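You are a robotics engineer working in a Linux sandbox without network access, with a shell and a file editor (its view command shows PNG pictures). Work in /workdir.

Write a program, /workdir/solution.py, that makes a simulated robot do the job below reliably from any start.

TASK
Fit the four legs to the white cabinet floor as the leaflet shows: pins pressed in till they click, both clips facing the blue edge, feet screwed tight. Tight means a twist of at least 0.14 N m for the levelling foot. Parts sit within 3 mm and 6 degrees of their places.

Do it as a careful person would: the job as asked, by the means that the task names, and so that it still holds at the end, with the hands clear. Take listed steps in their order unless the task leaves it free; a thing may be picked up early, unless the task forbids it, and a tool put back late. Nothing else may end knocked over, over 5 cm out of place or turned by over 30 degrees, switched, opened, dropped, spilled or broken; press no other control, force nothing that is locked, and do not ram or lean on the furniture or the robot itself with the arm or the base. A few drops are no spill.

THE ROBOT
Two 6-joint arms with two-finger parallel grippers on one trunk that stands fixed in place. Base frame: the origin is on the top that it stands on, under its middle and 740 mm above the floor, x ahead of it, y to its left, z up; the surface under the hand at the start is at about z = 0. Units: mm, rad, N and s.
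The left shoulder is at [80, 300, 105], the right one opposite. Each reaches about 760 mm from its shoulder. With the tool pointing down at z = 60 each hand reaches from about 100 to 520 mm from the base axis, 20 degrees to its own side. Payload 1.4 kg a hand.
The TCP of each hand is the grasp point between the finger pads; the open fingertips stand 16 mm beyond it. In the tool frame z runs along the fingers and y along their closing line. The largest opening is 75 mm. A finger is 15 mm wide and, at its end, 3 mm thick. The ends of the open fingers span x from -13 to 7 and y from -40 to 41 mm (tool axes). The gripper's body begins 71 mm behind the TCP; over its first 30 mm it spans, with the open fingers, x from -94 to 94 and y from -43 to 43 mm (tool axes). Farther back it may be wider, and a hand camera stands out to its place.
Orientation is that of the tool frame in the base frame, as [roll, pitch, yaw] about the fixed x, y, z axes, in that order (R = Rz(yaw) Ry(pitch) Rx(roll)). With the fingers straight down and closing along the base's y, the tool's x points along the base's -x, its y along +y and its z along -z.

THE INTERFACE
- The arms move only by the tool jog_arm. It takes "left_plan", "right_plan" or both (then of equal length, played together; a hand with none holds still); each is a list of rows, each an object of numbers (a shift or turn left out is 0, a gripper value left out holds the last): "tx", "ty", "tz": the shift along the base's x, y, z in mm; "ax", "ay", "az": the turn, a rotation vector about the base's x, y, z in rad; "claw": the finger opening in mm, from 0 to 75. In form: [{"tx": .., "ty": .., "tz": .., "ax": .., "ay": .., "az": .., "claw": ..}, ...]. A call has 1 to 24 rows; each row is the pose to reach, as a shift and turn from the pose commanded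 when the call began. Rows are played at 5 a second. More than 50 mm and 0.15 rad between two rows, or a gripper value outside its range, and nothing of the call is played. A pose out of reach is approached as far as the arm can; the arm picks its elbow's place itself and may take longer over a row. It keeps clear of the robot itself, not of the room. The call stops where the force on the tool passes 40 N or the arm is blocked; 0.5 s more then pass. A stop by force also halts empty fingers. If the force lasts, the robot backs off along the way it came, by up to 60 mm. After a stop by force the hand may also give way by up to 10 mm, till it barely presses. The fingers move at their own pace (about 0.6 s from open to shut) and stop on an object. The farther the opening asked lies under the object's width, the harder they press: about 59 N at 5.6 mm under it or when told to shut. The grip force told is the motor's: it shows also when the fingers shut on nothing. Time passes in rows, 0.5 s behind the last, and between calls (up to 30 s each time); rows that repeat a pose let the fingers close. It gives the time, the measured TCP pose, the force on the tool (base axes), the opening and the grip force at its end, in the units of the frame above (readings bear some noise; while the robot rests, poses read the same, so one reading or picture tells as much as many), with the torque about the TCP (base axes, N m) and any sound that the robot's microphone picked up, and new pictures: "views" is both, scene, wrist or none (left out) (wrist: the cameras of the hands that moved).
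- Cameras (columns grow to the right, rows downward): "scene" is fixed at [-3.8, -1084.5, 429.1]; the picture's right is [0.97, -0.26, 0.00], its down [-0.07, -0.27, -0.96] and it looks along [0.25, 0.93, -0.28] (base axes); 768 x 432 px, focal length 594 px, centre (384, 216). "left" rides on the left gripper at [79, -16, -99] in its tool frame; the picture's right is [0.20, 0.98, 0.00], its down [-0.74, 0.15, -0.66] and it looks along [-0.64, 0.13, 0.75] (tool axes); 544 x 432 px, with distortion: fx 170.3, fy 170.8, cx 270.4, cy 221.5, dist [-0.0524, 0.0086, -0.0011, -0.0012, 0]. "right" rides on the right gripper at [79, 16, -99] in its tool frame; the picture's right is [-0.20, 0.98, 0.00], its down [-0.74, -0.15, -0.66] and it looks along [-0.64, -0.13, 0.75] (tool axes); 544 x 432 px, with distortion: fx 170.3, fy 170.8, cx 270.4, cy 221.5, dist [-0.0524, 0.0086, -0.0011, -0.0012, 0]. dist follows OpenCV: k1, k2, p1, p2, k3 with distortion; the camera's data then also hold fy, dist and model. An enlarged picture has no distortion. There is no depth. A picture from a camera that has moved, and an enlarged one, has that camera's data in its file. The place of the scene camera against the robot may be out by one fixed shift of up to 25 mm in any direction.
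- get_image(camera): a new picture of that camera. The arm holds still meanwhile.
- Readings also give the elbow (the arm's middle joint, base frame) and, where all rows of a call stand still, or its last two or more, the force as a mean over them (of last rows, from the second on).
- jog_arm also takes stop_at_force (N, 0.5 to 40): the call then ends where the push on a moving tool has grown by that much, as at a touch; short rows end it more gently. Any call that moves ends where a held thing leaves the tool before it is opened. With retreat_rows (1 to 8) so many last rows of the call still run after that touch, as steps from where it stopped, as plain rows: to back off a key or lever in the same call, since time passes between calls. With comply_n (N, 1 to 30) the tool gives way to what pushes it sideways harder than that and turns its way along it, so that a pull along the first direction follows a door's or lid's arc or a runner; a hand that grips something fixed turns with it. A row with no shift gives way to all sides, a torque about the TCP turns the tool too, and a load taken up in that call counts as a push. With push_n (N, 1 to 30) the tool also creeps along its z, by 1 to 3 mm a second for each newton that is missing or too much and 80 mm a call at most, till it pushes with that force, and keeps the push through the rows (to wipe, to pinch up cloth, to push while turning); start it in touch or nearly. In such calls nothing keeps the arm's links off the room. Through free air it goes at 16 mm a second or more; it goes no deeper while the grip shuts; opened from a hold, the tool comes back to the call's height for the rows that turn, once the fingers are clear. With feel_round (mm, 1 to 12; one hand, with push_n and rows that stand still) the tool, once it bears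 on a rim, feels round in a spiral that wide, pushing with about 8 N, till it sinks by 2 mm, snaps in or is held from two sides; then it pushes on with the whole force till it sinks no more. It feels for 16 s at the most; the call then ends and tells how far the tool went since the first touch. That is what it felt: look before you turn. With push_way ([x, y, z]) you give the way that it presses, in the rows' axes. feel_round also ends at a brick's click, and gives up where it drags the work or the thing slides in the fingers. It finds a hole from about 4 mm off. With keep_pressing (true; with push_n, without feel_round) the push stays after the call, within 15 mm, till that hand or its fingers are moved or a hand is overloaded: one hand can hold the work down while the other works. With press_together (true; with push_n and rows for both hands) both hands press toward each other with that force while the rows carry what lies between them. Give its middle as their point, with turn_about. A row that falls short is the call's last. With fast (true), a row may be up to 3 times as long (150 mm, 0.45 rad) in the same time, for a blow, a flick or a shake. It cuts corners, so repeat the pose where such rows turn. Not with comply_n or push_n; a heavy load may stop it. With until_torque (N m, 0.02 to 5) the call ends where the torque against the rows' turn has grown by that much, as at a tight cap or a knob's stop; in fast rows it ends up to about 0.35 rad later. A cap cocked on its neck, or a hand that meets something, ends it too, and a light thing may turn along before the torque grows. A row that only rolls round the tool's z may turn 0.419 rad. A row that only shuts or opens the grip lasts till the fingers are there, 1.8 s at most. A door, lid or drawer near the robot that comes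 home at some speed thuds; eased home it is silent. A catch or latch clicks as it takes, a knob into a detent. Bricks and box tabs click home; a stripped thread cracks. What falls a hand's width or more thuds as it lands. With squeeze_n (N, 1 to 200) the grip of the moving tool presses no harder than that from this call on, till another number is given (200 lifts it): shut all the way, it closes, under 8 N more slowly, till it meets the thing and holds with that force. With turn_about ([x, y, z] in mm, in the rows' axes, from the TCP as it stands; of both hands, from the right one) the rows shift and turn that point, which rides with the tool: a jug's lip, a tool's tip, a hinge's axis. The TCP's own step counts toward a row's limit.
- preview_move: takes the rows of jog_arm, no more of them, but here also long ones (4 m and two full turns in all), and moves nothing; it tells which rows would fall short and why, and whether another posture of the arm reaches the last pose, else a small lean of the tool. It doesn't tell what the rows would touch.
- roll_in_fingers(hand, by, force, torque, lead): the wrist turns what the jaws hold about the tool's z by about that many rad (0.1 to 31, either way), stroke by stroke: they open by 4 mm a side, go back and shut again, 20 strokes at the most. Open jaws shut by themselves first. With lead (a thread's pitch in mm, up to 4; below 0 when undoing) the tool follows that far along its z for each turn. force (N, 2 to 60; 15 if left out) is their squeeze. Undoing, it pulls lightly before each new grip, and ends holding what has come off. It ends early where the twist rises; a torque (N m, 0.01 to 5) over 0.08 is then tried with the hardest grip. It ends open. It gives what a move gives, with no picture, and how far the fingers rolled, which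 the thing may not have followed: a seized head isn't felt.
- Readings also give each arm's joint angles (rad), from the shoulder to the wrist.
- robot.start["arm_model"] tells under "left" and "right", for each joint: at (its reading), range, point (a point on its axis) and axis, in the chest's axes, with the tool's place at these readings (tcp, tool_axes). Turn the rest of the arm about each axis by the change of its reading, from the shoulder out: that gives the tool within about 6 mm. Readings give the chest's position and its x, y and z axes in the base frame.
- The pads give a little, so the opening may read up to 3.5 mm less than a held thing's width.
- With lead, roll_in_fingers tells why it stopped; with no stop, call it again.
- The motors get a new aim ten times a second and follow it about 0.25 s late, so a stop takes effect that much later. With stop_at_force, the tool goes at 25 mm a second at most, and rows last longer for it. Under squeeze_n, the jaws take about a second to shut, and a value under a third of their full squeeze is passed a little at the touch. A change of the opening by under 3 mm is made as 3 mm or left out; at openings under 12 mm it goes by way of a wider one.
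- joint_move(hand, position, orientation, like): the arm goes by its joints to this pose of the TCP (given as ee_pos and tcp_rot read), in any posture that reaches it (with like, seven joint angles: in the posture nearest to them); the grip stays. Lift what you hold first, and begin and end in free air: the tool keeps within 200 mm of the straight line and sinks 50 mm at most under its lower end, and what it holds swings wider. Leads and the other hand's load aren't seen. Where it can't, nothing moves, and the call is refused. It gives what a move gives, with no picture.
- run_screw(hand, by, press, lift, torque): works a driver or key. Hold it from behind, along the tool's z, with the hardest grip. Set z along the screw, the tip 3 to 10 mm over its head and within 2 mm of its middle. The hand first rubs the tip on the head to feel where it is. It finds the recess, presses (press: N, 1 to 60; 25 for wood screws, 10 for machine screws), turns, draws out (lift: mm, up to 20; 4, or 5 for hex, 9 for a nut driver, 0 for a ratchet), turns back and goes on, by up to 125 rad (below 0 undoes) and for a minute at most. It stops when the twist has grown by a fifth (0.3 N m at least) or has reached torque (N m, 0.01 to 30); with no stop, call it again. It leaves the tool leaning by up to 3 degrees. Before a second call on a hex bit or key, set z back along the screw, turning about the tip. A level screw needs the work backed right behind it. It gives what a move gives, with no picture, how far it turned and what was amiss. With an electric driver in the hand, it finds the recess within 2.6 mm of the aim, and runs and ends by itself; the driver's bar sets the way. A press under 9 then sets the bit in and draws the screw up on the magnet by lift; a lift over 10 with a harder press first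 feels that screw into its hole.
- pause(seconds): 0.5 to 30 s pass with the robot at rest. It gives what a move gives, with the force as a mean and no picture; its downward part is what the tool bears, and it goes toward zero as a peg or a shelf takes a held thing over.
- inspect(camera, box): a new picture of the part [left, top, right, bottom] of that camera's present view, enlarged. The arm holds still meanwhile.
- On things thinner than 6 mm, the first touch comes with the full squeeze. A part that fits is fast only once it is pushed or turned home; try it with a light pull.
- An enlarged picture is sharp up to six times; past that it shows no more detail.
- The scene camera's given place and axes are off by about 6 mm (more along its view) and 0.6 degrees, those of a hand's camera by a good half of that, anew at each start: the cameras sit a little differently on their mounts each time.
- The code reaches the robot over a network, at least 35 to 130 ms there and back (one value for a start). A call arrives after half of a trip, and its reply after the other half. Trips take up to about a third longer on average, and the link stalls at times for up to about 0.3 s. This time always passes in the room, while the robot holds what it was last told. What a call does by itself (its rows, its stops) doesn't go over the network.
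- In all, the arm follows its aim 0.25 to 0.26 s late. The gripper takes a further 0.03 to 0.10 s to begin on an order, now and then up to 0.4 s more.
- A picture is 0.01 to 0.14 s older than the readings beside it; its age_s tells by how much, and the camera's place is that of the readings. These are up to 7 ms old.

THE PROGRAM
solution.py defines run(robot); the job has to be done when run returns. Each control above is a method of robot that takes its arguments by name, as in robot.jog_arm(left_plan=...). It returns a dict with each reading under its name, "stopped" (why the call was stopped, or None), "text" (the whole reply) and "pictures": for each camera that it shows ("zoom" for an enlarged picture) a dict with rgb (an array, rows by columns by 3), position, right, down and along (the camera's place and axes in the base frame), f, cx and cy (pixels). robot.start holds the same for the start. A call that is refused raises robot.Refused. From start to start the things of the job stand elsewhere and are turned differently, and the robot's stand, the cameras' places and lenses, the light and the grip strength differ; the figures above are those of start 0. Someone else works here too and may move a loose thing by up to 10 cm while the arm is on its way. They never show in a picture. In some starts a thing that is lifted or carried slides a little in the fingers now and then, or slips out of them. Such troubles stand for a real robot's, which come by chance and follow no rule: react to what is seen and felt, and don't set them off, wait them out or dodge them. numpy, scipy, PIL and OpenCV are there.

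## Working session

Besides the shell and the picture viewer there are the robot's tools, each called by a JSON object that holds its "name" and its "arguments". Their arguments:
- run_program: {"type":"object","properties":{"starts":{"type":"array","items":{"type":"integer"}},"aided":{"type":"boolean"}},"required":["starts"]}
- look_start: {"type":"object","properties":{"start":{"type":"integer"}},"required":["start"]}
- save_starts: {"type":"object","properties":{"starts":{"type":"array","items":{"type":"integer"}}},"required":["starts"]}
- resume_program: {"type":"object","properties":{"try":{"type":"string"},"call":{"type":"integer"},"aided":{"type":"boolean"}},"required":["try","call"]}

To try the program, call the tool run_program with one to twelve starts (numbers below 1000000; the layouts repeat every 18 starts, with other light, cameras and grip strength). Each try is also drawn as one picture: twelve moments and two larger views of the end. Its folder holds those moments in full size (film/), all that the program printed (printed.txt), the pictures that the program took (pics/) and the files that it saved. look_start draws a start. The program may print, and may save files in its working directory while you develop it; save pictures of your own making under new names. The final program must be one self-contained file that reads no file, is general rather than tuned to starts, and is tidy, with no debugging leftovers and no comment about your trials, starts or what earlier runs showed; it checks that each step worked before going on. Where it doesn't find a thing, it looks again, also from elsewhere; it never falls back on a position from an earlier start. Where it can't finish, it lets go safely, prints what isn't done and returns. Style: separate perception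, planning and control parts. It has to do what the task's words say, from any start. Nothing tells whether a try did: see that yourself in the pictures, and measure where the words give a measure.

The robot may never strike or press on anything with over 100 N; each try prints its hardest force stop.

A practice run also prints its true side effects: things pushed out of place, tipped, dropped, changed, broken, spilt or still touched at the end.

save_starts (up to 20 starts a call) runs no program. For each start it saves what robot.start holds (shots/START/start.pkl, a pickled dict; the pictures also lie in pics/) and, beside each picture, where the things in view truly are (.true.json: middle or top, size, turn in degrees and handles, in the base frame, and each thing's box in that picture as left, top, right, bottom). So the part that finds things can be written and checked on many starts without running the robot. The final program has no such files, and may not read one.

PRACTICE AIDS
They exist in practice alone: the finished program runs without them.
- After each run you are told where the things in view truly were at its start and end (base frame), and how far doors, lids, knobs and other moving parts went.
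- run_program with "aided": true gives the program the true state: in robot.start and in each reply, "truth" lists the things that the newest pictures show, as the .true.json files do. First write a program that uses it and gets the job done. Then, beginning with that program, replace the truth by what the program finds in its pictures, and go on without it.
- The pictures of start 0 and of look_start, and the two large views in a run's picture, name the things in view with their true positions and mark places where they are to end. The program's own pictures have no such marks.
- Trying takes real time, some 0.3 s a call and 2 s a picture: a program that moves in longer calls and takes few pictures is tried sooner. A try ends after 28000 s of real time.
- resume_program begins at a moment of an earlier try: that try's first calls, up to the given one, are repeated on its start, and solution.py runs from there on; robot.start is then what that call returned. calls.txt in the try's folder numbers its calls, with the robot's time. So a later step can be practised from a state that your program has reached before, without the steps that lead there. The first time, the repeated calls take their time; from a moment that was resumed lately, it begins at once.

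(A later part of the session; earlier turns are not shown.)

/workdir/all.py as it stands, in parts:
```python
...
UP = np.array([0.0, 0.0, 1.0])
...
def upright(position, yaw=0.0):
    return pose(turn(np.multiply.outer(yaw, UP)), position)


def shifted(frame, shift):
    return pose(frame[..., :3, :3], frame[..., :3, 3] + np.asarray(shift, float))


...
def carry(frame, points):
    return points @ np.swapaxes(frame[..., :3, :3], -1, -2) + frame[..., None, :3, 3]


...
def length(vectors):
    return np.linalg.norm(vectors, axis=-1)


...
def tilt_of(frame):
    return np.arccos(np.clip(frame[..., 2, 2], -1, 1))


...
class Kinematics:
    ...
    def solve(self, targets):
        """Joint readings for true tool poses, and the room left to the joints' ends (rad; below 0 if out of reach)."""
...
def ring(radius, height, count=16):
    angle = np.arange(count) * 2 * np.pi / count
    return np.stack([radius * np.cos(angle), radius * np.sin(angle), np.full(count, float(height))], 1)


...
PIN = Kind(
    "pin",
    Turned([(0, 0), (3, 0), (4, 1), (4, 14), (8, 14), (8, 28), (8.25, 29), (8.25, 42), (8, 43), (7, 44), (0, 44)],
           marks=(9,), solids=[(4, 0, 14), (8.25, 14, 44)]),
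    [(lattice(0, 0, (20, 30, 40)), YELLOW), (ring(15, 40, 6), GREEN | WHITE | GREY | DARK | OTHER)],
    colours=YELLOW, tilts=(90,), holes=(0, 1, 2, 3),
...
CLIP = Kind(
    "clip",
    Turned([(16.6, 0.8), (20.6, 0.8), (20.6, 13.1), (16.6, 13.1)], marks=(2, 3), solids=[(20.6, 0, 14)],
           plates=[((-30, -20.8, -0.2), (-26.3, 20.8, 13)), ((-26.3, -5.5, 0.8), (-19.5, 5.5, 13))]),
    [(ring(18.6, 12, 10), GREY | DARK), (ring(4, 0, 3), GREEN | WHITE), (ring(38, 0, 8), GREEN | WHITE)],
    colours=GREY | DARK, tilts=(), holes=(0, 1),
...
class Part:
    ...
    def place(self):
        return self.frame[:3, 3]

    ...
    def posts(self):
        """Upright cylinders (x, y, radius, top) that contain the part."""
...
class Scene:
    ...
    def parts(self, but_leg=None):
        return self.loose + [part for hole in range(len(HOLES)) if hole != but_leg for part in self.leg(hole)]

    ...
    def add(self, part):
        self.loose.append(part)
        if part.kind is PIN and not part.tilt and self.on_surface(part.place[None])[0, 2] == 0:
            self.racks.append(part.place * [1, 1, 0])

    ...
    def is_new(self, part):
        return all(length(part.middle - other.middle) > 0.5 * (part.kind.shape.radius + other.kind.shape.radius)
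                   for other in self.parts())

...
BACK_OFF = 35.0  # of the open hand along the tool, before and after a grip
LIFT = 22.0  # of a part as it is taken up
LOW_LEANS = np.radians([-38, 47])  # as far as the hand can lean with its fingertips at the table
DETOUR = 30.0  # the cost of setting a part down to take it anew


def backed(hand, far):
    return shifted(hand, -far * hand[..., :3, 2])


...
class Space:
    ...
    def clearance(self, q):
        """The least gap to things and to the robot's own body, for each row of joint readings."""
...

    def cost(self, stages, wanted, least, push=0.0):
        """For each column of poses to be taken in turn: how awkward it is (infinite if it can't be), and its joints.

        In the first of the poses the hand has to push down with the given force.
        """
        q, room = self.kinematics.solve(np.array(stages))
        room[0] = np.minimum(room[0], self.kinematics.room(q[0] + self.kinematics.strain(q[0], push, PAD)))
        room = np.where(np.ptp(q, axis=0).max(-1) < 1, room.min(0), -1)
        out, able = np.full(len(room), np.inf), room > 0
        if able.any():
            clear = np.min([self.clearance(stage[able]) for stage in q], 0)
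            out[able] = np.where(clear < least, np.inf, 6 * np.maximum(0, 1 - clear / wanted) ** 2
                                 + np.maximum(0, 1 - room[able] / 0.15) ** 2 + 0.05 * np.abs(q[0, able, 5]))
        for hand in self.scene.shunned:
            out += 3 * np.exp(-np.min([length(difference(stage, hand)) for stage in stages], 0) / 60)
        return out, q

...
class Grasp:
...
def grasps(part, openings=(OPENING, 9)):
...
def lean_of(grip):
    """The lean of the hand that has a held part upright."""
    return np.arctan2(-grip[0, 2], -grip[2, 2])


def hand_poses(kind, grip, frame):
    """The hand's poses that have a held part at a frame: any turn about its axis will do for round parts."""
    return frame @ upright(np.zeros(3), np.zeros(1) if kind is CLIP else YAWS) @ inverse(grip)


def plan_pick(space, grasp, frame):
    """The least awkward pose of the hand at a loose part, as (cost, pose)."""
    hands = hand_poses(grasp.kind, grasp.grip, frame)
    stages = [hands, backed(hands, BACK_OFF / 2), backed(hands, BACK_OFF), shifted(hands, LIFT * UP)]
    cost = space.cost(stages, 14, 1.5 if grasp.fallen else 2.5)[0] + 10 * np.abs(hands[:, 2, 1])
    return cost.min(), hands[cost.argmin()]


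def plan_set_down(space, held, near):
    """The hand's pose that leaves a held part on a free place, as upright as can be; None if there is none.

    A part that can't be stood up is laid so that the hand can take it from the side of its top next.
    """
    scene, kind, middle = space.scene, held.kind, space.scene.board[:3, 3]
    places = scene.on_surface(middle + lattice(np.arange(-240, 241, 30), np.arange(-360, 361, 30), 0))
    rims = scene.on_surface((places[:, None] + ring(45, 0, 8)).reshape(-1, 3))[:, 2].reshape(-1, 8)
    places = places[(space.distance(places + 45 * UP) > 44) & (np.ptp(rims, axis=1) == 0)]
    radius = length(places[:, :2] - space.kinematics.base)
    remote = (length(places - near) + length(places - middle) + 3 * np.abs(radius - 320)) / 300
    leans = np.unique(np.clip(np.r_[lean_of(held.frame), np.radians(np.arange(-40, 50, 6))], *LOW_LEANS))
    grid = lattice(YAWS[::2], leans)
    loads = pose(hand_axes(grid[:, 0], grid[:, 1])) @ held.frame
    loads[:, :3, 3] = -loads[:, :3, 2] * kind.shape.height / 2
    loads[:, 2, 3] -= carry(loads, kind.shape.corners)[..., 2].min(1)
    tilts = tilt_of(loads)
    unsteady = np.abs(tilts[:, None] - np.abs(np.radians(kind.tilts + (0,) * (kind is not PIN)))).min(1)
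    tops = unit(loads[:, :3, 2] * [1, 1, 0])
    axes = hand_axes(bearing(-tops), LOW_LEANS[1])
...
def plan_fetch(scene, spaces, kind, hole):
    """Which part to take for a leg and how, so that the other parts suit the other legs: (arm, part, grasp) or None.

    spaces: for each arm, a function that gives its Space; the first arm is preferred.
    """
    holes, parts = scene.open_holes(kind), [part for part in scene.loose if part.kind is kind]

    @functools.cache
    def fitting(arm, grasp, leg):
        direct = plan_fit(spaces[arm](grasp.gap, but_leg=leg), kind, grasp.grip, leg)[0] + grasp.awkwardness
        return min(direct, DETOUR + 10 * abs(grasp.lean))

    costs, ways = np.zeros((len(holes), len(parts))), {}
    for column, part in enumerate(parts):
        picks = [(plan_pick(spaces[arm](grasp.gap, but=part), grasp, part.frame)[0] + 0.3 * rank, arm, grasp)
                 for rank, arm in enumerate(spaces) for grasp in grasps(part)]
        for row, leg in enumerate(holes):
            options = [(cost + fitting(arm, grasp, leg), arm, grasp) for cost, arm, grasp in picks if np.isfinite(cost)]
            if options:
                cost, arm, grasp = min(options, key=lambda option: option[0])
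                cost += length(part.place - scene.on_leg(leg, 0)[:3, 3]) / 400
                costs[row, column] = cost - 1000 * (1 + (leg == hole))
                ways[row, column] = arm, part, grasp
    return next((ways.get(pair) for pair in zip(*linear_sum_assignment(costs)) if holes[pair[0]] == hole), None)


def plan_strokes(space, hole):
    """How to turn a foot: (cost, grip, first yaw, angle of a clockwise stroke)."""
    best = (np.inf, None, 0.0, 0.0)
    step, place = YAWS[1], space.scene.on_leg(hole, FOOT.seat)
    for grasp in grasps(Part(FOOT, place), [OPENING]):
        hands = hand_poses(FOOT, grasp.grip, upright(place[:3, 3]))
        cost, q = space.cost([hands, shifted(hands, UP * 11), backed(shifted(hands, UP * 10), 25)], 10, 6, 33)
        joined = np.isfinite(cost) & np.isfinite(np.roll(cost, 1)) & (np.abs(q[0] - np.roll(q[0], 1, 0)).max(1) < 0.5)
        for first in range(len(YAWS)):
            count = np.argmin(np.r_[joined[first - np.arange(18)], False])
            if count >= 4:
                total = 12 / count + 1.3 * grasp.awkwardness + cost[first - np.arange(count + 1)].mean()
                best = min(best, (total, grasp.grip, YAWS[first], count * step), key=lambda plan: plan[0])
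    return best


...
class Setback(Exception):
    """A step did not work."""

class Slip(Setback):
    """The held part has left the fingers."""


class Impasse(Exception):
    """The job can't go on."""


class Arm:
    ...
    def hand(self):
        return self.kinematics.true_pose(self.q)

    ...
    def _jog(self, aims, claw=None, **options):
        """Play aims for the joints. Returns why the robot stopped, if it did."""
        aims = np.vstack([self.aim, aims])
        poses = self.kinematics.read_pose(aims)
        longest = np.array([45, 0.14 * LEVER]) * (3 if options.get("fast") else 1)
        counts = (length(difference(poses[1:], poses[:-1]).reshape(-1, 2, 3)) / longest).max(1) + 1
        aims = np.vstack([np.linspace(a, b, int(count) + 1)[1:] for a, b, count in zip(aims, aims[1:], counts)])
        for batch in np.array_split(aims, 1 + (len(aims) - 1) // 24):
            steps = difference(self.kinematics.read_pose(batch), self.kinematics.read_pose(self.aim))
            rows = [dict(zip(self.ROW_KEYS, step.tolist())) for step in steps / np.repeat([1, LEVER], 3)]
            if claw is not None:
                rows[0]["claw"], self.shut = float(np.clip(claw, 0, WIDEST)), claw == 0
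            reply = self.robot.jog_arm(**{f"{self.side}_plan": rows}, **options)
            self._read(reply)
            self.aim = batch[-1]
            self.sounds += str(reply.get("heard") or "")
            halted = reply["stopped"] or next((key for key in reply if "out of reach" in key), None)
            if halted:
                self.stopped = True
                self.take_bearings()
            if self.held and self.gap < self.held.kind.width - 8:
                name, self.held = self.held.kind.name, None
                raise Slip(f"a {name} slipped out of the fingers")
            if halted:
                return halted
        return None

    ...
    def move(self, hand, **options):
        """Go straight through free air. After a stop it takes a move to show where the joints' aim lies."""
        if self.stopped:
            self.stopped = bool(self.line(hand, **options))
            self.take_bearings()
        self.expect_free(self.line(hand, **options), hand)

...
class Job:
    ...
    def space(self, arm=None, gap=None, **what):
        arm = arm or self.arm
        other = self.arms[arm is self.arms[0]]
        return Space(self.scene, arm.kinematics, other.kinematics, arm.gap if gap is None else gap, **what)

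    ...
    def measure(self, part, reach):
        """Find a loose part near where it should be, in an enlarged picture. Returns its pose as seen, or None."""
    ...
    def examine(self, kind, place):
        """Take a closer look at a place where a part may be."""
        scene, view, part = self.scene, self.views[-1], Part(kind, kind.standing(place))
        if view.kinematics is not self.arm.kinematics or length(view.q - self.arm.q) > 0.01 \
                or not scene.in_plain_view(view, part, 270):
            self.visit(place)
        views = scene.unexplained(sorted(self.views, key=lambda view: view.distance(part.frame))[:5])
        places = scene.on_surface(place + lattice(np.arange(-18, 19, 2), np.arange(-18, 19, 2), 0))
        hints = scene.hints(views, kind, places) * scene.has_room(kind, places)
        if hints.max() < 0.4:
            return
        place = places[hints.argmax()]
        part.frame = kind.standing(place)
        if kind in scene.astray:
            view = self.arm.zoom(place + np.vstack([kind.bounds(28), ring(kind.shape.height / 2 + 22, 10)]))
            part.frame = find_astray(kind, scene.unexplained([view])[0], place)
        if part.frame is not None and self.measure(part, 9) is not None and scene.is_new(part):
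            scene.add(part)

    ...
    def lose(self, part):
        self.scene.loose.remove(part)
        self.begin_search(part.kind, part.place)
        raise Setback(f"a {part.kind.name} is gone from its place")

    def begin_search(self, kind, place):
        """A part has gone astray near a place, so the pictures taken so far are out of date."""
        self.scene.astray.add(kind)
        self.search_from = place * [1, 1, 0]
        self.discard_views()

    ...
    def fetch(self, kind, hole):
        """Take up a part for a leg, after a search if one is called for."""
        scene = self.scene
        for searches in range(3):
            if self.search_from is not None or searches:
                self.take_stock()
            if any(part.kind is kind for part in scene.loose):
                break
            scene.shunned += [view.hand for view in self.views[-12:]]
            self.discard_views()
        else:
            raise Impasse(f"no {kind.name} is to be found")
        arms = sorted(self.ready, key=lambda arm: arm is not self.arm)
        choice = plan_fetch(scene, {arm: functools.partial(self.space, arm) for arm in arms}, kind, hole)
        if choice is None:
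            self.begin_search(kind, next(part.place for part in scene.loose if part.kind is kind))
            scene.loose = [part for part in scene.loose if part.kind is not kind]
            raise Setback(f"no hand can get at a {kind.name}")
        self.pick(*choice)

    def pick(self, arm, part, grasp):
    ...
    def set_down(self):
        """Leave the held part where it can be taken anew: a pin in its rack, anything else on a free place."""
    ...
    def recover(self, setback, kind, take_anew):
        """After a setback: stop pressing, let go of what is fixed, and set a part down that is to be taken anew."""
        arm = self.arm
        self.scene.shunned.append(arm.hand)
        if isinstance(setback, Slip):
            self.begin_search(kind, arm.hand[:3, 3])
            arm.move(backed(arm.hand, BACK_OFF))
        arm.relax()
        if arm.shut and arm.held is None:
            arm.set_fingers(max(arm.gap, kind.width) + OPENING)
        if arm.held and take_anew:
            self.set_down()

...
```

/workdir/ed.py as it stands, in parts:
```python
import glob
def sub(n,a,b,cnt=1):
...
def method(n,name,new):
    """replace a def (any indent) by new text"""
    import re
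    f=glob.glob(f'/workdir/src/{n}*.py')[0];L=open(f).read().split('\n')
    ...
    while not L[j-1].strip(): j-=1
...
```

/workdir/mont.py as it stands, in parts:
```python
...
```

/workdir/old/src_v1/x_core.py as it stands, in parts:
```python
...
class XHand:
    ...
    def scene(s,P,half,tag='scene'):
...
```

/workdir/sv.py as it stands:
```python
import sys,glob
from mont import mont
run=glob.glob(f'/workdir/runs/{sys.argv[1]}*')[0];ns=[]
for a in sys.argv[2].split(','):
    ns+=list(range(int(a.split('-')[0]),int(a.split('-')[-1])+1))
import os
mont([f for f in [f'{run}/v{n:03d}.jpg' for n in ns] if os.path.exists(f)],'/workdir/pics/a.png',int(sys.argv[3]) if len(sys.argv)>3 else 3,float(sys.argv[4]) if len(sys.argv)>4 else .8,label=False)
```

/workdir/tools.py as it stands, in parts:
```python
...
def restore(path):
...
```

```bash
cd /workdir; sed -n 150,157p runs/032_start401/out.txt | cut -c1-170; sed -n 204,211p runs/032_start401/out.txt | cut -c1-170; sed -n 863,868p runs/032_start401/out.txt | cut -c1-170;  sed -n 1040,1064p runs/032_start401/out.txt | cut -c1-170; python sv.py 032_start401 48,49,50,65,66,241 3 0.9
```

```text
  examine clip [ 276. -260.    0.] [c81 t118 r205]
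   visit [ 276. -260.    0.] [c81 t118 r205]
    look_down_on [ 276. -260.    0.] [c81 t118 r205]
     ~7 [ 273.1 -261.8  124.9]y20 miss [-2.8 -1.8 -0.1  0.   0.1  0.2] push 0.0 F [ 1.7 -0.3  0.6] Tz -0.02 gap 75.0   
     v048 wide [ 273.1 -261.8  124.9]y20
   v049 clip sup 0.09 n 22 at [ 279.6 -261.4   -0.1] y-0 d [-2.4 -3.4 -0.1  0.1 -0.1 -0. ] 0.2s clip:[318, -274] z[0, 14] t0 y-107
  examine clip [ 316. -240.    0.] [c84 t120 r210]
   v050 clip sup 0.07 n 17 at [ 311.1 -252.5   -0.1] y0 d [ 1.1 -8.5 -0.1 -0.  -0.   0. ] 0.2s clip:[318, -274] z[0, 14] t0 y-107
  visit [ 234.5 -161.2    0. ] [c108 t148 r256]
   look_down_on [ 234.5 -161.2    0. ] [c108 t148 r256]
    ~1 [ 235.4 -161.3  124.2]y60 miss [ 1.  -0.1 -0.8  0.1 -0.  -0.2] push 0.0 F [-0.3  0.1 -0.4] Tz -0.06 gap 75.0   
    v065 wide [ 235.4 -161.3  124.2]y60
  proposals clip 316,-272 276,-260 44,-20 44,20 192,-84 308,-232 532,-44 332,-8 192,-40 488,16 488,-44 484,100 2.2s
  examine clip [ 316. -272.    0.] [c110 t150 r262]
   v066 clip sup 0.10 n 24 at [ 303.3 -278.9   -0.2] y-0 d [ 5.3  9.1 -0.2 -0.1  0.1 -0. ] 0.2s clip:[318, -274] z[0, 14] t0 y-107
  examine clip [ 44. -20.   0.] [c111 t150 r265]
   examine clip [ 308. -240.    0.] [c480 t777 r1562]
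    visit [ 308. -240.    0.] [c480 t777 r1562]
     look_down_on [ 308. -240.    0.] [c480 t777 r1562]
      ~4 [ 306.2 -242.   124. ]y-0 miss [-1.7 -2.  -1.  -0.   0.1 -0.2] push 0.0 F [-0.8  0.3 -0.5] Tz 0.0 gap 20.4   
      v184 wide [ 306.2 -242.   124. ]y-0
    v185 clip sup 0.07 n 18 at [ 304.5 -239.5    0.1] y-0 d [-5.5  2.5  0.1  0.1  0.  -0. ] 0.2s clip:[318, -274] z[0, 14] t0 y-107
    v235 clip sup 0.00 n 1 at [309.3 206.2  -0.1] y-0 d [-8.7 -1.8 -0.1  0.  -0.  -0. ] 0.1s clip:[179, 146] z[42, 56] t0 y-83
   examine clip [372. 228.   0.] [c572 t940 r1812]
    visit [372. 228.   0.] [c572 t940 r1812]
     look_down_on [372. 228.   0.] [c572 t940 r1812]
      ~3 [370.3 227.3 124.9]y100 miss [-1.5 -0.7 -0.1 -0.4  0.4 -0.3] push 0.0 F [1.8 0.6 1.5] Tz -0.04 gap 53.8   
      v236 wide [370.3 227.3 124.9]y100
    v237 clip sup 0.00 n 0 at [354. 210.   0.] y0 d [0. 0. 0. 0. 0. 0.] 0.2s clip:[179, 146] z[42, 56] t0 y-83
   examine clip [300. 172.  18.] [c575 t942 r1815]
    visit [300. 172.  18.] [c575 t942 r1815]
     look_down_on [300. 172.  18.] [c575 t942 r1815]
      ~4 [299.2 173.8 148.9]y80 miss [-0.6  1.7 -1.1  0.1  0.2  0.2] push 0.0 F [ 1.7 -0.7  0.3] Tz 0.05 gap 53.8   
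      v238 wide [299.2 173.8 148.9]y80
    v239 clip sup 0.03 n 6 at [305.  188.1  18.1] y-0 d [ 5.   4.1  0.1  0.  -0.  -0. ] 0.1s clip:[179, 146] z[42, 56] t0 y-83
   visit [ 234.5 -161.2    0. ] [c578 t944 r1819]
    ~10 [205.9 421.  200.6]y40 miss [ 0.5 -0.9  0.6  0.3  0.1 -0.1] push 0.0 F [0.7 0.  1. ] Tz 0.02 gap 53.8   
    look_down_on [ 234.5 -161.2    0. ] [c579 t948 r1821]
     ~11 [ 233.8 -160.4  124.6]y-0 miss [-0.6  0.8 -0.4  0.3 -0.  -0. ] push 0.0 F [-0.8 -1.1 -0.2] Tz 0.0 gap 20.4   
     v240 wide [ 233.8 -160.4  124.6]y-0
   proposals clip 320,-268 212,-84 108,332 368,-76 280,-260 44,12 152,-64 400,16 316,-80 244,-60 340,-52 300,184 0.4s
   examine clip [ 320. -268.    0.] [c581 t951 r1825]
    visit [ 320. -268.    0.] [c581 t951 r1825]
     look_down_on [ 320. -268.    0.] [c581 t951 r1825]
      ~5 [ 320.8 -266.9  125.4]y20 miss [ 0.9  1.1  0.3 -0.1 -0.2  0.1] push 0.0 F [-2.4 -0.3 -1.1] Tz -0.03 gap 20.4   
      v241 wide [ 320.8 -266.9  125.4]y20
    v242 clip sup 0.64 n 156 at [ 315.7 -270.9   -0.6] y0 d [-2.3  1.1 -0.6 -0.1  0.1  0. ] 0.1s clip:[318, -274] z[0, 14] t0 y-107
```

View /workdir/pics/a.png

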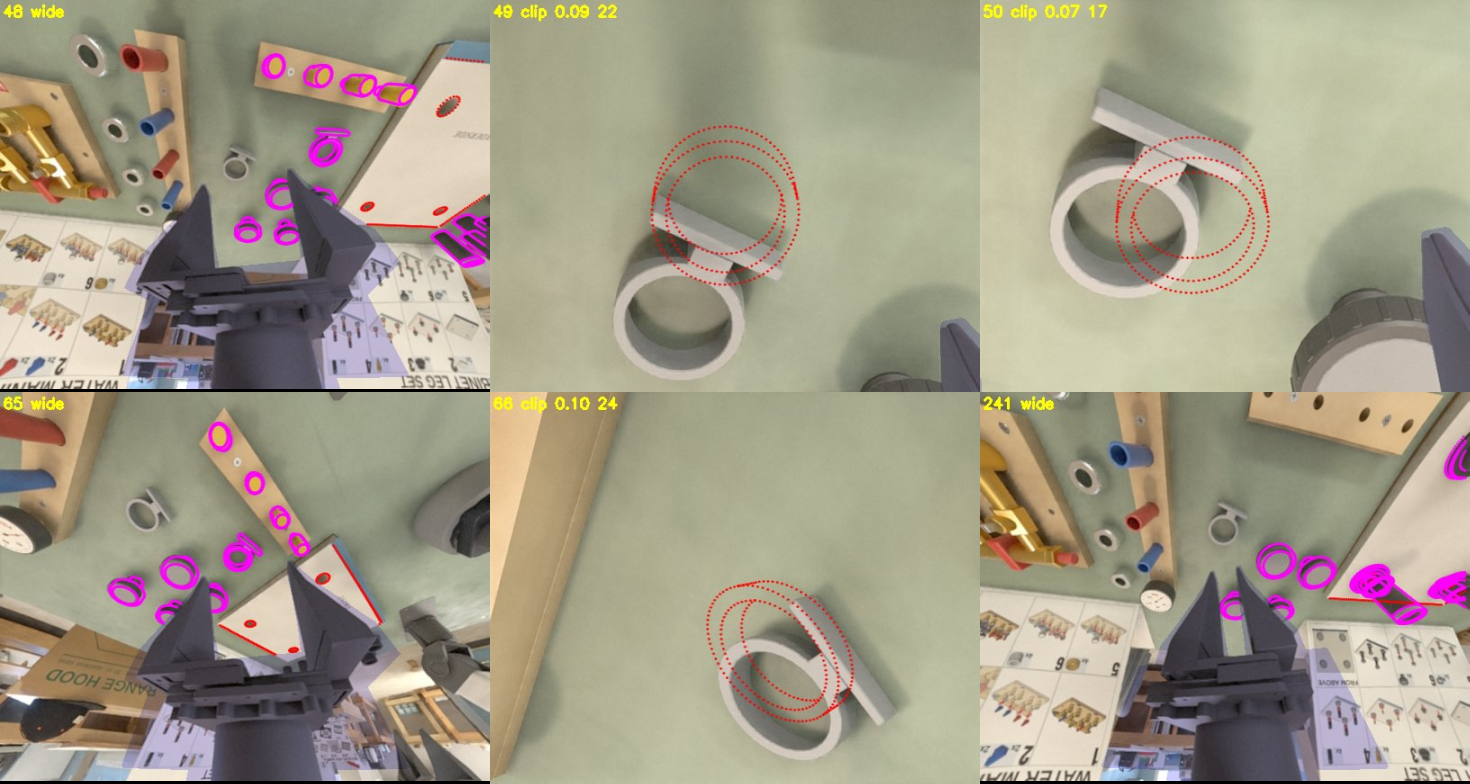

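```bash
cd /workdir; cp -r src old/src_v10; cat > p15.py <<'EOF'
from ed import *
# --- line of sight in picks
sub('50','''    def cost(self, stages, wanted, least, push=0.0):''','''    def hidden(self, hands, points):
        """For each pose of the hand, the share of the points that other things keep from its camera."""
        eyes = (hands @ self.kinematics.mount)[:, None, None, :3, 3]
        x, y, z = np.moveaxis(points[:, None] + (eyes - points[:, None]) * np.linspace(0.03, 0.6, 14)[:, None], -1, 0)
        near = self.posts[length(self.posts[:, :2] - points[0, :2]) < self.posts[:, 2] + 140]
        covered = sum(((np.hypot(x - px, y - py) < radius + 2) & (z < top + 2) for px, py, radius, top in near), 0 * z)
        return covered.any(-1).mean(-1)

    def cost(self, stages, wanted, least, push=0.0):''')
method('50','plan_pick','''
def plan_pick(space, grasp, frame):
    """The least awkward pose of the hand at a loose part that it can see on its way in, as (cost, pose)."""
    hands, shape = hand_poses(grasp.kind, grasp.grip, frame), grasp.kind.shape
    stages = [hands, backed(hands, BACK_OFF / 2), backed(hands, BACK_OFF), shifted(hands, LIFT * UP)]
    hidden = space.hidden(stages[2], carry(frame, ring(shape.radius, 0.9 * shape.height, 12)))
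    cost = space.cost(stages, 14, 1.5 if grasp.fallen else 2.5)[0] + 10 * np.abs(hands[:, 2, 1])
    cost += np.where(hidden > 0.4, np.inf, 8 * hidden)
    return cost.min(), hands[cost.argmin()]


def picks(spaces, part):
    """The ways to take a loose part, each as (cost, arm, grasp).

    spaces: for each arm, a function that gives its Space; the first arm is preferred.
    """
    ways = [(plan_pick(spaces[arm](grasp.gap, but=part), grasp, part.frame)[0] + 0.3 * rank, arm, grasp)
            for rank, arm in enumerate(spaces) for grasp in grasps(part)]
    return [way for way in ways if np.isfinite(way[0])]
''')
sub('50','''    """Which part to take for a leg and how, so that the other parts suit the other legs: (arm, part, grasp) or None.

    spaces: for each arm, a function that gives its Space; the first arm is preferred.
    """
''','''    """Which part to take for a leg and how, so that the other parts suit the other legs: (arm, part, grasp) or None."""
''')
sub('50','''        picks = [(plan_pick(spaces[arm](grasp.gap, but=part), grasp, part.frame)[0] + 0.3 * rank, arm, grasp)
                 for rank, arm in enumerate(spaces) for grasp in grasps(part)]
        for row, leg in enumerate(holes):
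            options = [(cost + fitting(arm, grasp, leg), arm, grasp) for cost, arm, grasp in picks if np.isfinite(cost)]
''','''        takes = picks(spaces, part)
        for row, leg in enumerate(holes):
            options = [(cost + fitting(arm, grasp, leg), arm, grasp) for cost, arm, grasp in takes]
''')
sub('50','''def plan_strokes(space, hole):''','''def plan_clearing(scene, spaces, crowded):
    """Which neighbour of a part to move out of the way, and how to take it: (arm, part, grasp) or None."""
    apart = {part: length((part.middle - crowded.middle)[:2]) - part.kind.shape.radius - crowded.kind.shape.radius
             for part in scene.loose if part is not crowded and (part.tilt or part.kind is not PIN)}
    for part in sorted((part for part in apart if apart[part] < CROWDING), key=apart.get):
        takes = picks(spaces, part)
        if takes:
            _, arm, grasp = min(takes, key=lambda way: way[0] + way[2].awkwardness)
            return arm, part, grasp
    return None


def plan_strokes(space, hole):''')
sub('50','''DETOUR = 30.0  # the cost of setting a part down to take it anew
''','''DETOUR = 30.0  # the cost of setting a part down to take it anew
CROWDING = 50.0  # the gap under which one loose part may be in the way of taking another
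''')
sub('50','''    leans = np.unique(np.clip(np.r_[lean_of(held.frame)''','''    for part in scene.loose:
        gaps = length((places - part.middle)[:, :2]) - part.kind.shape.radius - kind.shape.radius
        remote += np.maximum(0, CROWDING + 10 - gaps) / 10
    leans = np.unique(np.clip(np.r_[lean_of(held.frame)''')
# --- control
sub('60','''class Slip(Setback):
    """The held part has left the fingers."""
''','''class Slip(Setback):
    """The held part has left the fingers."""

    def __init__(self, kind):
        super().__init__(f"a {kind.name} slipped out of the fingers")
        self.kind = kind
''')
sub('60','''                name, self.held = self.held.kind.name, None
                raise Slip(f"a {name} slipped out of the fingers")''','''                kind, self.held = self.held.kind, None
                raise Slip(kind)''')
# --- job
sub('70','''        choice = plan_fetch(scene, {arm: functools.partial(self.space, arm) for arm in arms}, kind, hole)
        if choice is None:
            self.begin_search(kind, next(part.place for part in scene.loose if part.kind is kind))
            scene.loose = [part for part in scene.loose if part.kind is not kind]
            raise Setback(f"no hand can get at a {kind.name}")
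        self.pick(*choice)
''','''        spaces = {arm: functools.partial(self.space, arm) for arm in arms}
        choice = plan_fetch(scene, spaces, kind, hole)
        if choice is None:
            self.make_room(spaces, next(part for part in scene.loose if part.kind is kind))
            raise Setback(f"no hand can get at a {kind.name}")
        self.pick(*choice)

    def make_room(self, spaces, crowded):
        """Move a neighbour away from a part that can't be taken. If it has none, it is to be looked at anew."""
        choice = plan_clearing(self.scene, spaces, crowded)
        if choice is None:
            self.lose(crowded)
        self.pick(*choice)
        self.set_down()
''')
sub('70','''        raise Setback(f"a {part.kind.name} is gone from its place")''','''        raise Setback(f"a {part.kind.name} can't be taken from where it was seen")''')
sub('70','''            self.begin_search(kind, arm.hand[:3, 3])
            arm.move(backed(arm.hand, BACK_OFF))''','''            self.begin_search(setback.kind, arm.hand[:3, 3])
            arm.move(backed(arm.hand, BACK_OFF))''')
sub('70','''        if arm.held and take_anew:''','''        if arm.held and (take_anew or arm.held.kind is not kind):''')
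sub('70','''        if part.frame is not None and self.measure(part, 9) is not None and scene.is_new(part):
            scene.add(part)''','''        if part.frame is not None and any(self.measure(part, reach) is not None for reach in (9, 30)) \\
                and scene.is_new(part):
            scene.add(part)''')
EOF
python p15.py && cat > t32.py <<'EOF'
from tools import *
job=restore('/workdir/runs/032_start405/job0450.pkl');sc=job.scene
arms=sorted(job.ready,key=lambda a:a is not job.arm);spaces={a:functools.partial(job.space,a) for a in arms}
clip=[p for p in sc.loose if p.kind is CLIP][0]
for a in arms:
  for g in grasps(clip):
    sp=spaces[a](g.gap,but=clip);h=hand_poses(CLIP,g.grip,clip.frame);st=[h,backed(h,17),backed(h,35),shifted(h,22*UP)]
    q,room=a.kinematics.solve(np.array(st))
    if room.min()>0:
        cl=min(sp.clearance(x)[0] for x in q)
        if cl>-4: print(a.side,round(np.degrees(g.lean)),round(np.degrees(g.twist)),g.opening,'clear %.1f'%cl,'hidden %.2f'%sp.hidden(st[2],carry(clip.frame,ring(20.6,12,12)))[0])
t=time.time();print(plan_fetch(sc,spaces,CLIP,0),time.time()-t)
a,p,g=plan_clearing(sc,spaces,clip);print(a.side,p.kind.name,p.place,np.degrees(g.lean),g.opening)
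sc.loose.remove(p);held=Part(p.kind,g.grip);h=plan_set_down(job.space(a,g.gap),held,p.place);print((h@held.frame)[:3,3],np.degrees(tilt_of(h@held.frame)))
sc.loose.append(Part(p.kind,upright((h@held.frame)[:3,3])));r=plan_fetch(sc,spaces,CLIP,0);print(r[0].side,np.degrees([r[2].lean,r[2].twist]))
EOF
python t32.py
```

```text
None 0.7401838302612305
right foot [ 353.58 -117.41    0.  ] 0.0 18.0
[116.48 -68.9    0.  ] 0.0
left [30.  0.]
```

```bash
cd /workdir; cat > t33.py <<'EOF'
from tools import *
job=restore('/workdir/runs/032_start405/job0450.pkl');sc=job.scene
arms=sorted(job.ready,key=lambda a:a is not job.arm);print([a.side for a in arms])
clip=[p for p in sc.loose if p.kind is CLIP][0]
for a in arms:
  for g in grasps(clip):
    if round(np.degrees(g.lean)) not in (0,30) or g.opening<10: continue
    sp=job.space(a,g.gap,but=clip);h=hand_poses(CLIP,g.grip,clip.frame);st=[h,backed(h,17),backed(h,35),shifted(h,22*UP)]
    q,room=a.kinematics.solve(np.array(st));cl=min(sp.clearance(x)[0] for x in q)
    d=sc.ground.depth.copy();sc.ground.depth[:]=-200;cl2=min(sp.clearance(x)[0] for x in q);sc.ground.depth[:]=d
    print(a.side,round(np.degrees(g.lean)),round(np.degrees(g.twist)),'room %.2f clear %.1f without ground %.1f'%(room.min(),cl,cl2),'hidden %.2f'%sp.hidden(st[2],carry(clip.frame,ring(20.6,12,12)))[0])
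g=sc.ground;im=np.zeros(g.SIZE+(3,),np.uint8);im[g.record[1].reshape(g.SIZE)]=(60,60,60);im[g.bare]=(60,140,60);im[g.depth>0]=(40,40,220)
im=cv2.resize(im,None,fx=3,fy=3,interpolation=0)
for p in sc.parts():
    c=((p.place[:2]-g.LOW)/g.CELL*3+1).astype(int);cv2.circle(im,(int(c[1]),int(c[0])),int(p.kind.shape.radius*.75),(255,255,0),1)
cv2.imwrite('pics/a.png',im[::-1,::-1])
EOF
python t33.py
```

```text
['left', 'right']
left 0 0 room -1.00 clear -57.1 without ground -57.1 hidden 0.00
left 0 0 room -1.00 clear -57.1 without ground -57.1 hidden 0.00
left 30 0 room 0.23 clear -12.5 without ground -12.5 hidden 0.00
left 30 0 room 0.23 clear -12.5 without ground -12.5 hidden 0.00
right 0 0 room 0.43 clear -11.5 without ground -11.5 hidden 0.00
right 0 0 room 0.43 clear -11.5 without ground -11.5 hidden 0.00
right 30 0 room 0.74 clear -12.5 without ground -12.5 hidden 0.00
right 30 0 room 0.74 clear -12.5 without ground -12.5 hidden 0.00
```

View /workdir/pics/a.png

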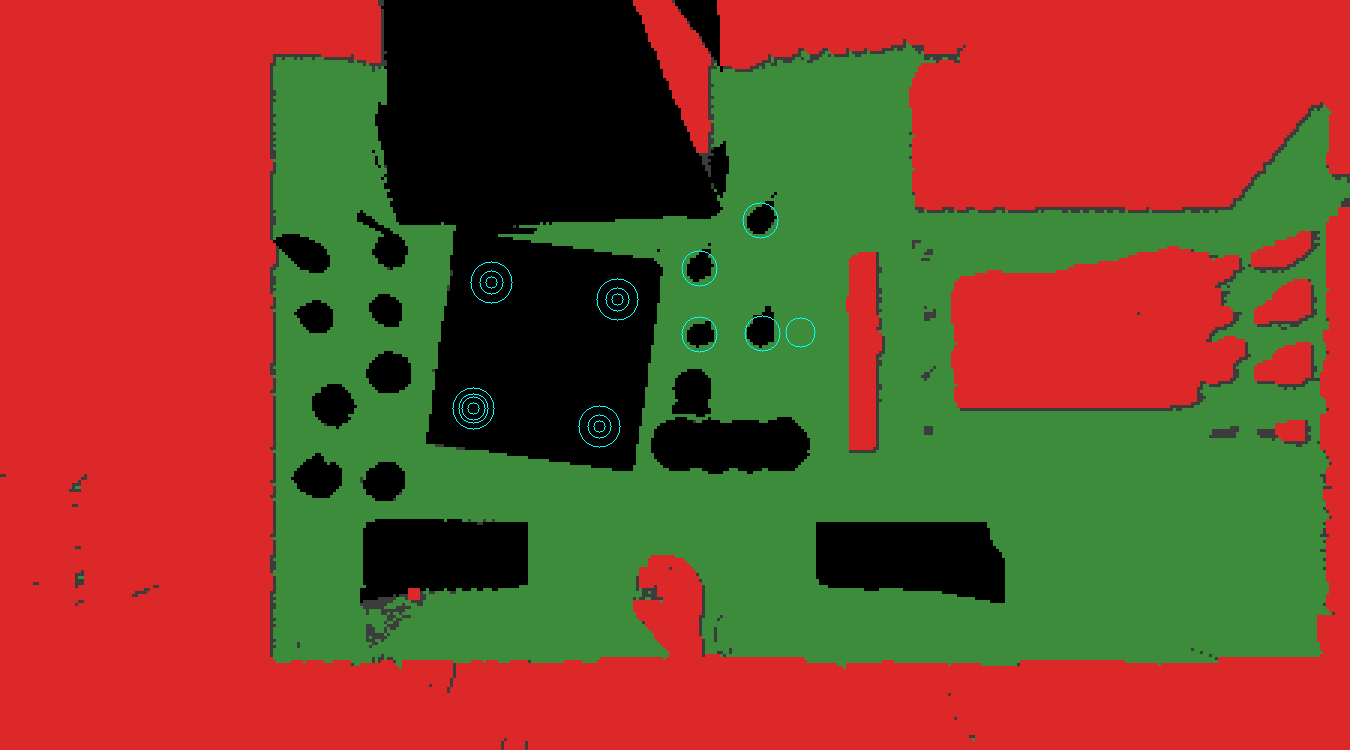

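```bash
cd /workdir; cat > p16.py <<'EOF'
from ed import *
sub('10','''    return np.arccos(np.clip(frame[..., 2, 2], -1, 1))''','''    return np.arctan2(np.hypot(frame[..., 0, 2], frame[..., 1, 2]), frame[..., 2, 2])''')
EOF
python p16.py; python t32.py; grep -n "tilt" src/[3-7]*.py | cut -c1-150
```

```text
left 30 270 18.0 clear 3.7 hidden 1.00
left 30 270 9 clear 3.7 hidden 1.00
right 0 20 9 clear -3.8 hidden 0.00
right 0 90 18.0 clear 3.7 hidden 0.00
right 0 90 9 clear 3.7 hidden 0.00
right 10 90 18.0 clear 3.7 hidden 0.00
right 10 90 9 clear 3.7 hidden 0.00
right 30 90 18.0 clear -2.8 hidden 0.00
right 30 90 9 clear -2.8 hidden 0.00
right -6 90 18.0 clear 3.8 hidden 0.00
right -6 90 9 clear 2.9 hidden 0.00
right -14 90 18.0 clear 2.2 hidden 0.00
right -14 90 9 clear -1.4 hidden 0.00
(<tools.Arm object at 0x7f99003696d0>, Part(kind=Kind(name='clip', shape=<tools.Turned object at 0x7f98e6346d70>, patches=[(array([[ 18.6 ,   0.  ,  12.  ],
       [ 15.05,  10.93,  12.  ],
       [  5.75,  17.69,  12.  ],
       [ -5.75,  17.69,  12.  ],
       [-15.05,  10.93,  12.  ],
       [-18.6 ,   0.  ,  12.  ],
       [-15.05, -10.93,  12.  ],
       [ -5.75, -17.69,  12.  ],
       [  5.75, -17.69,  12.  ],
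       [ 15.05, -10.93,  12.  ]]), 12), (array([[ 4.  ,  0.  ,  0.  ],
       [-2.  ,  3.46,  0.  ],
       [-2.  , -3.46,  0.  ]]), 3), (array([[ 38.  ,   0.  ,   0.  ],
       [ 26.87,  26.87,   0.  ],
       [  0.  ,  38.  ,   0.  ],
       [-26.87,  26.87,   0.  ],
       [-38.  ,   0.  ,   0.  ],
       [-26.87, -26.87,   0.  ],
       [ -0.  , -38.  ,   0.  ],
       [ 26.87, -26.87,   0.  ]]), 3)], colours=12, tilts=(), holes=(0, 1), width=41.2, hold=11.5, clear=103, entry=102.2, seat=41.5, top=36, host=Kind(name='tube', shape=<tools.Turned object at 0x7f98e5ed4910>, patches=[(array([[ 0.,  0.,  5.],
       [ 0.,  0., 25.],
       [ 0.,  0., 45.],
       [ 0.,  0., 60.]]), 8), (array([[ 14. ,   0. ,  79. ],
       [  9.9,   9.9,  79. ],
       [  0. ,  14. ,  79. ],
       [ -9.9,   9.9,  79. ],
       [-14. ,   0. ,  79. ],
       [ -9.9,  -9.9,  79. ],
       [ -0. , -14. ,  79. ],
       [  9.9,  -9.9,  79. ]]), 4), (array([[ 25.  ,   0.  ,   0.  ],
       [ 17.68,  17.68,   0.  ],
       [  0.  ,  25.  ,   0.  ],
       [-17.68,  17.68,   0.  ],
       [-25.  ,   0.  ,   0.  ],
       [-17.68, -17.68,   0.  ],
       [ -0.  , -25.  ,   0.  ],
       [ 17.68, -17.68,   0.  ]]), 3)], colours=8, tilts=(90,), holes=(0, 1, 2, 3), width=32, hold=58, clear=53, entry=42, seat=23, top=26, host=Kind(name='socket', shape=<tools.Turned object at 0x7f98e760bb60>, patches=[(array([[ 19.  ,   0.  ,  35.  ],
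       [  9.5 ,  16.45,  35.  ],
       [ -9.5 ,  16.45,  35.  ],
       [-19.  ,   0.  ,  35.  ],
       [ -9.5 , -16.45,  35.  ],
       [  9.5 , -16.45,  35.  ],
       [ 25.  ,   0.  ,  16.  ],
       [ 12.5 ,  21.65,  16.  ],
       [-12.5 ,  21.65,  16.  ],
       [-25.  ,   0.  ,  16.  ],
       [-12.5 , -21.65,  16.  ],
       [ 12.5 , -21.65,  16.  ],
       [  0.  ,   0.  ,  25.  ]]), 8), (array([[ 35.  ,   0.  ,   0.  ],
       [ 28.32,  20.57,   0.  ],
       [ 10.82,  33.29,   0.  ],
       [-10.82,  33.29,   0.  ],
       [-28.32,  20.57,   0.  ],
       [-35.  ,   0.  ,   0.  ],
       [-28.32, -20.57,   0.  ],
       [-10.82, -33.29,   0.  ],
       [ 10.82, -33.29,   0.  ],
       [ 28.32, -20.57,   0.  ]]), 3)], colours=8, tilts=(31.5, 108.5, 180), holes=(0, 1, 2, 3), width=43.2, hold=28, clear=18, entry=18, seat=7, top=36, host=None, rest=0.0), rest=0.0), rest=0.0), frame=array([[   0.98,    0.21,    0.  ,  354.77],
       [  -0.21,    0.98,    0.  , -168.65],
       [   0.  ,    0.  ,    1.  ,    0.2 ],
       [   0.  ,    0.  ,    0.  ,    1.  ]])), Grasp(kind=Kind(name='clip', shape=<tools.Turned object at 0x7f98e6346d70>, patches=[(array([[ 18.6 ,   0.  ,  12.  ],
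       [ 15.05,  10.93,  12.  ],
       [  5.75,  17.69,  12.  ],
       [ -5.75,  17.69,  12.  ],
       [-15.05,  10.93,  12.  ],
       [-18.6 ,   0.  ,  12.  ],
       [-15.05, -10.93,  12.  ],
       [ -5.75, -17.69,  12.  ],
       [  5.75, -17.69,  12.  ],
       [ 15.05, -10.93,  12.  ]]), 12), (array([[ 4.  ,  0.  ,  0.  ],
       [-2.  ,  3.46,  0.  ],
       [-2.  , -3.46,  0.  ]]), 3), (array([[ 38.  ,   0.  ,   0.  ],
       [ 26.87,  26.87,   0.  ],
       [  0.  ,  38.  ,   0.  ],
       [-26.87,  26.87,   0.  ],
       [-38.  ,   0.  ,   0.  ],
       [-26.87, -26.87,   0.  ],
       [ -0.  , -38.  ,   0.  ],
       [ 26.87, -26.87,   0.  ]]), 3)], colours=12, tilts=(), holes=(0, 1), width=41.2, hold=11.5, clear=103, entry=102.2, seat=41.5, top=36, host=Kind(name='tube', shape=<tools.Turned object at 0x7f98e5ed4910>, patches=[(array([[ 0.,  0.,  5.],
       [ 0.,  0., 25.],
       [ 0.,  0., 45.],
       [ 0.,  0., 60.]]), 8), (array([[ 14. ,   0. ,  79. ],
       [  9.9,   9.9,  79. ],
       [  0. ,  14. ,  79. ],
       [ -9.9,   9.9,  79. ],
       [-14. ,   0. ,  79. ],
       [ -9.9,  -9.9,  79. ],
       [ -0. , -14. ,  79. ],
       [  9.9,  -9.9,  79. ]]), 4), (array([[ 25.  ,   0.  ,   0.  ],
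       [ 17.68,  17.68,   0.  ],
       [  0.  ,  25.  ,   0.  ],
       [-17.68,  17.68,   0.  ],
       [-25.  ,   0.  ,   0.  ],
       [-17.68, -17.68,   0.  ],
       [ -0.  , -25.  ,   0.  ],
       [ 17.68, -17.68,   0.  ]]), 3)], colours=8, tilts=(90,), holes=(0, 1, 2, 3), width=32, hold=58, clear=53, entry=42, seat=23, top=26, host=Kind(name='socket', shape=<tools.Turned object at 0x7f98e760bb60>, patches=[(array([[ 19.  ,   0.  ,  35.  ],
       [  9.5 ,  16.45,  35.  ],
       [ -9.5 ,  16.45,  35.  ],
       [-19.  ,   0.  ,  35.  ],
       [ -9.5 , -16.45,  35.  ],
       [  9.5 , -16.45,  35.  ],
       [ 25.  ,   0.  ,  16.  ],
       [ 12.5 ,  21.65,  16.  ],
       [-12.5 ,  21.65,  16.  ],
       [-25.  ,   0.  ,  16.  ],
       [-12.5 , -21.65,  16.  ],
       [ 12.5 , -21.65,  16.  ],
       [  0.  ,   0.  ,  25.  ]]), 8), (array([[ 35.  ,   0.  ,   0.  ],
       [ 28.32,  20.57,   0.  ],
       [ 10.82,  33.29,   0.  ],
       [-10.82,  33.29,   0.  ],
       [-28.32,  20.57,   0.  ],
       [-35.  ,   0.  ,   0.  ],
       [-28.32, -20.57,   0.  ],
       [-10.82, -33.29,   0.  ],
       [ 10.82, -33.29,   0.  ],
       [ 28.32, -20.57,   0.  ]]), 3)], colours=8, tilts=(31.5, 108.5, 180), holes=(0, 1, 2, 3), width=43.2, hold=28, clear=18, entry=18, seat=7, top=36, host=None, rest=0.0), rest=0.0), rest=0.0), lean=0.0, twist=1.5707963267948966, opening=9, fallen=False, shallow=0.0)) 2.558950901031494
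right foot [ 353.58 -117.41    0.  ] 0.0 18.0
[116.48 -68.9    0.  ] 0.0
right [20. 20.]
src/30_vision.py:162:def spread(shift, tilt, yaw=0.01, axes=np.eye(3)):
src/30_vision.py:166:    out[3:, 3:] = axes * np.radians(np.r_[np.broadcast_to(tilt, 2), yaw]) * LEVER
src/30_vision.py:295:    if tilt_of(near) > 0.1:
src/30_vision.py:305:    for tilts, step in (kind.tilts, 5), (range(12, 125, 16), 10):
src/30_vision.py:306:        if kind.tilts and not (step > 5 and best.convinces(50)):
src/30_vision.py:307:            priors = [upright(place, np.radians(np.arange(0, 360, 360 if tilt == 180 else step)))
src/30_vision.py:308:                      @ kind.resting(np.radians(tilt)) for tilt in tilts]
src/30_vision.py:337:    """A measured pose, less the turn of a round part about its axis and any slight tilt."""
src/30_vision.py:338:    tilt = tilt_of(frame)
src/30_vision.py:341:    if tilt < 0.1:
src/30_vision.py:343:    if tilt > np.pi - 0.15:
src/30_vision.py:345:    return upright(frame[:3, 3], bearing(frame[:3, 2])) @ pose(turn([0, tilt, 0]))
src/40_scene.py:17:    def tilt(self):
src/40_scene.py:18:        return tilt_of(self.frame)
src/40_scene.py:27:        lean, out = np.sin(self.tilt), []
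src/40_scene.py:29:            heights = np.linspace(high, low, 2 + int((high - low) * lean / 10) if self.tilt else 1)
src/40_scene.py:89:        if part.kind is PIN and not part.tilt and self.on_surface(part.place[None])[0, 2] == 0:
src/50_planning.py:312:    kind, tilt, leans = part.kind, part.tilt, np.r_[LEANS, np.radians([-6, -14, 46])]
src/50_planning.py:313:    if not tilt:
src/50_planning.py:318:        grasp = Grasp(kind, wrapped(slant + side * tilt), 0.0, opening, True)
src/50_planning.py:319:        height = (kind.resting(tilt) @ [0, 0, grasp.hold, 1])[2]
src/50_planning.py:373:    tilts = tilt_of(loads)
src/50_planning.py:374:    unsteady = np.abs(tilts[:, None] - np.abs(np.radians(kind.tilts + (0,) * (kind is not PIN)))).min(1)
src/50_planning.py:383:        cost += remote[index] + 15 * tilts + 8 * unsteady + 20 * (unsteady > 0.3)
src/50_planning.py:384:        cost += (tilts > 0.3) * np.minimum(afterward, 15)
src/50_planning.py:437:             for part in scene.loose if part is not crowded and (part.tilt or part.kind is not PIN)}
src/70_job.py:271:        if kind is PIN and not tilt_of(self.taken_from):
```

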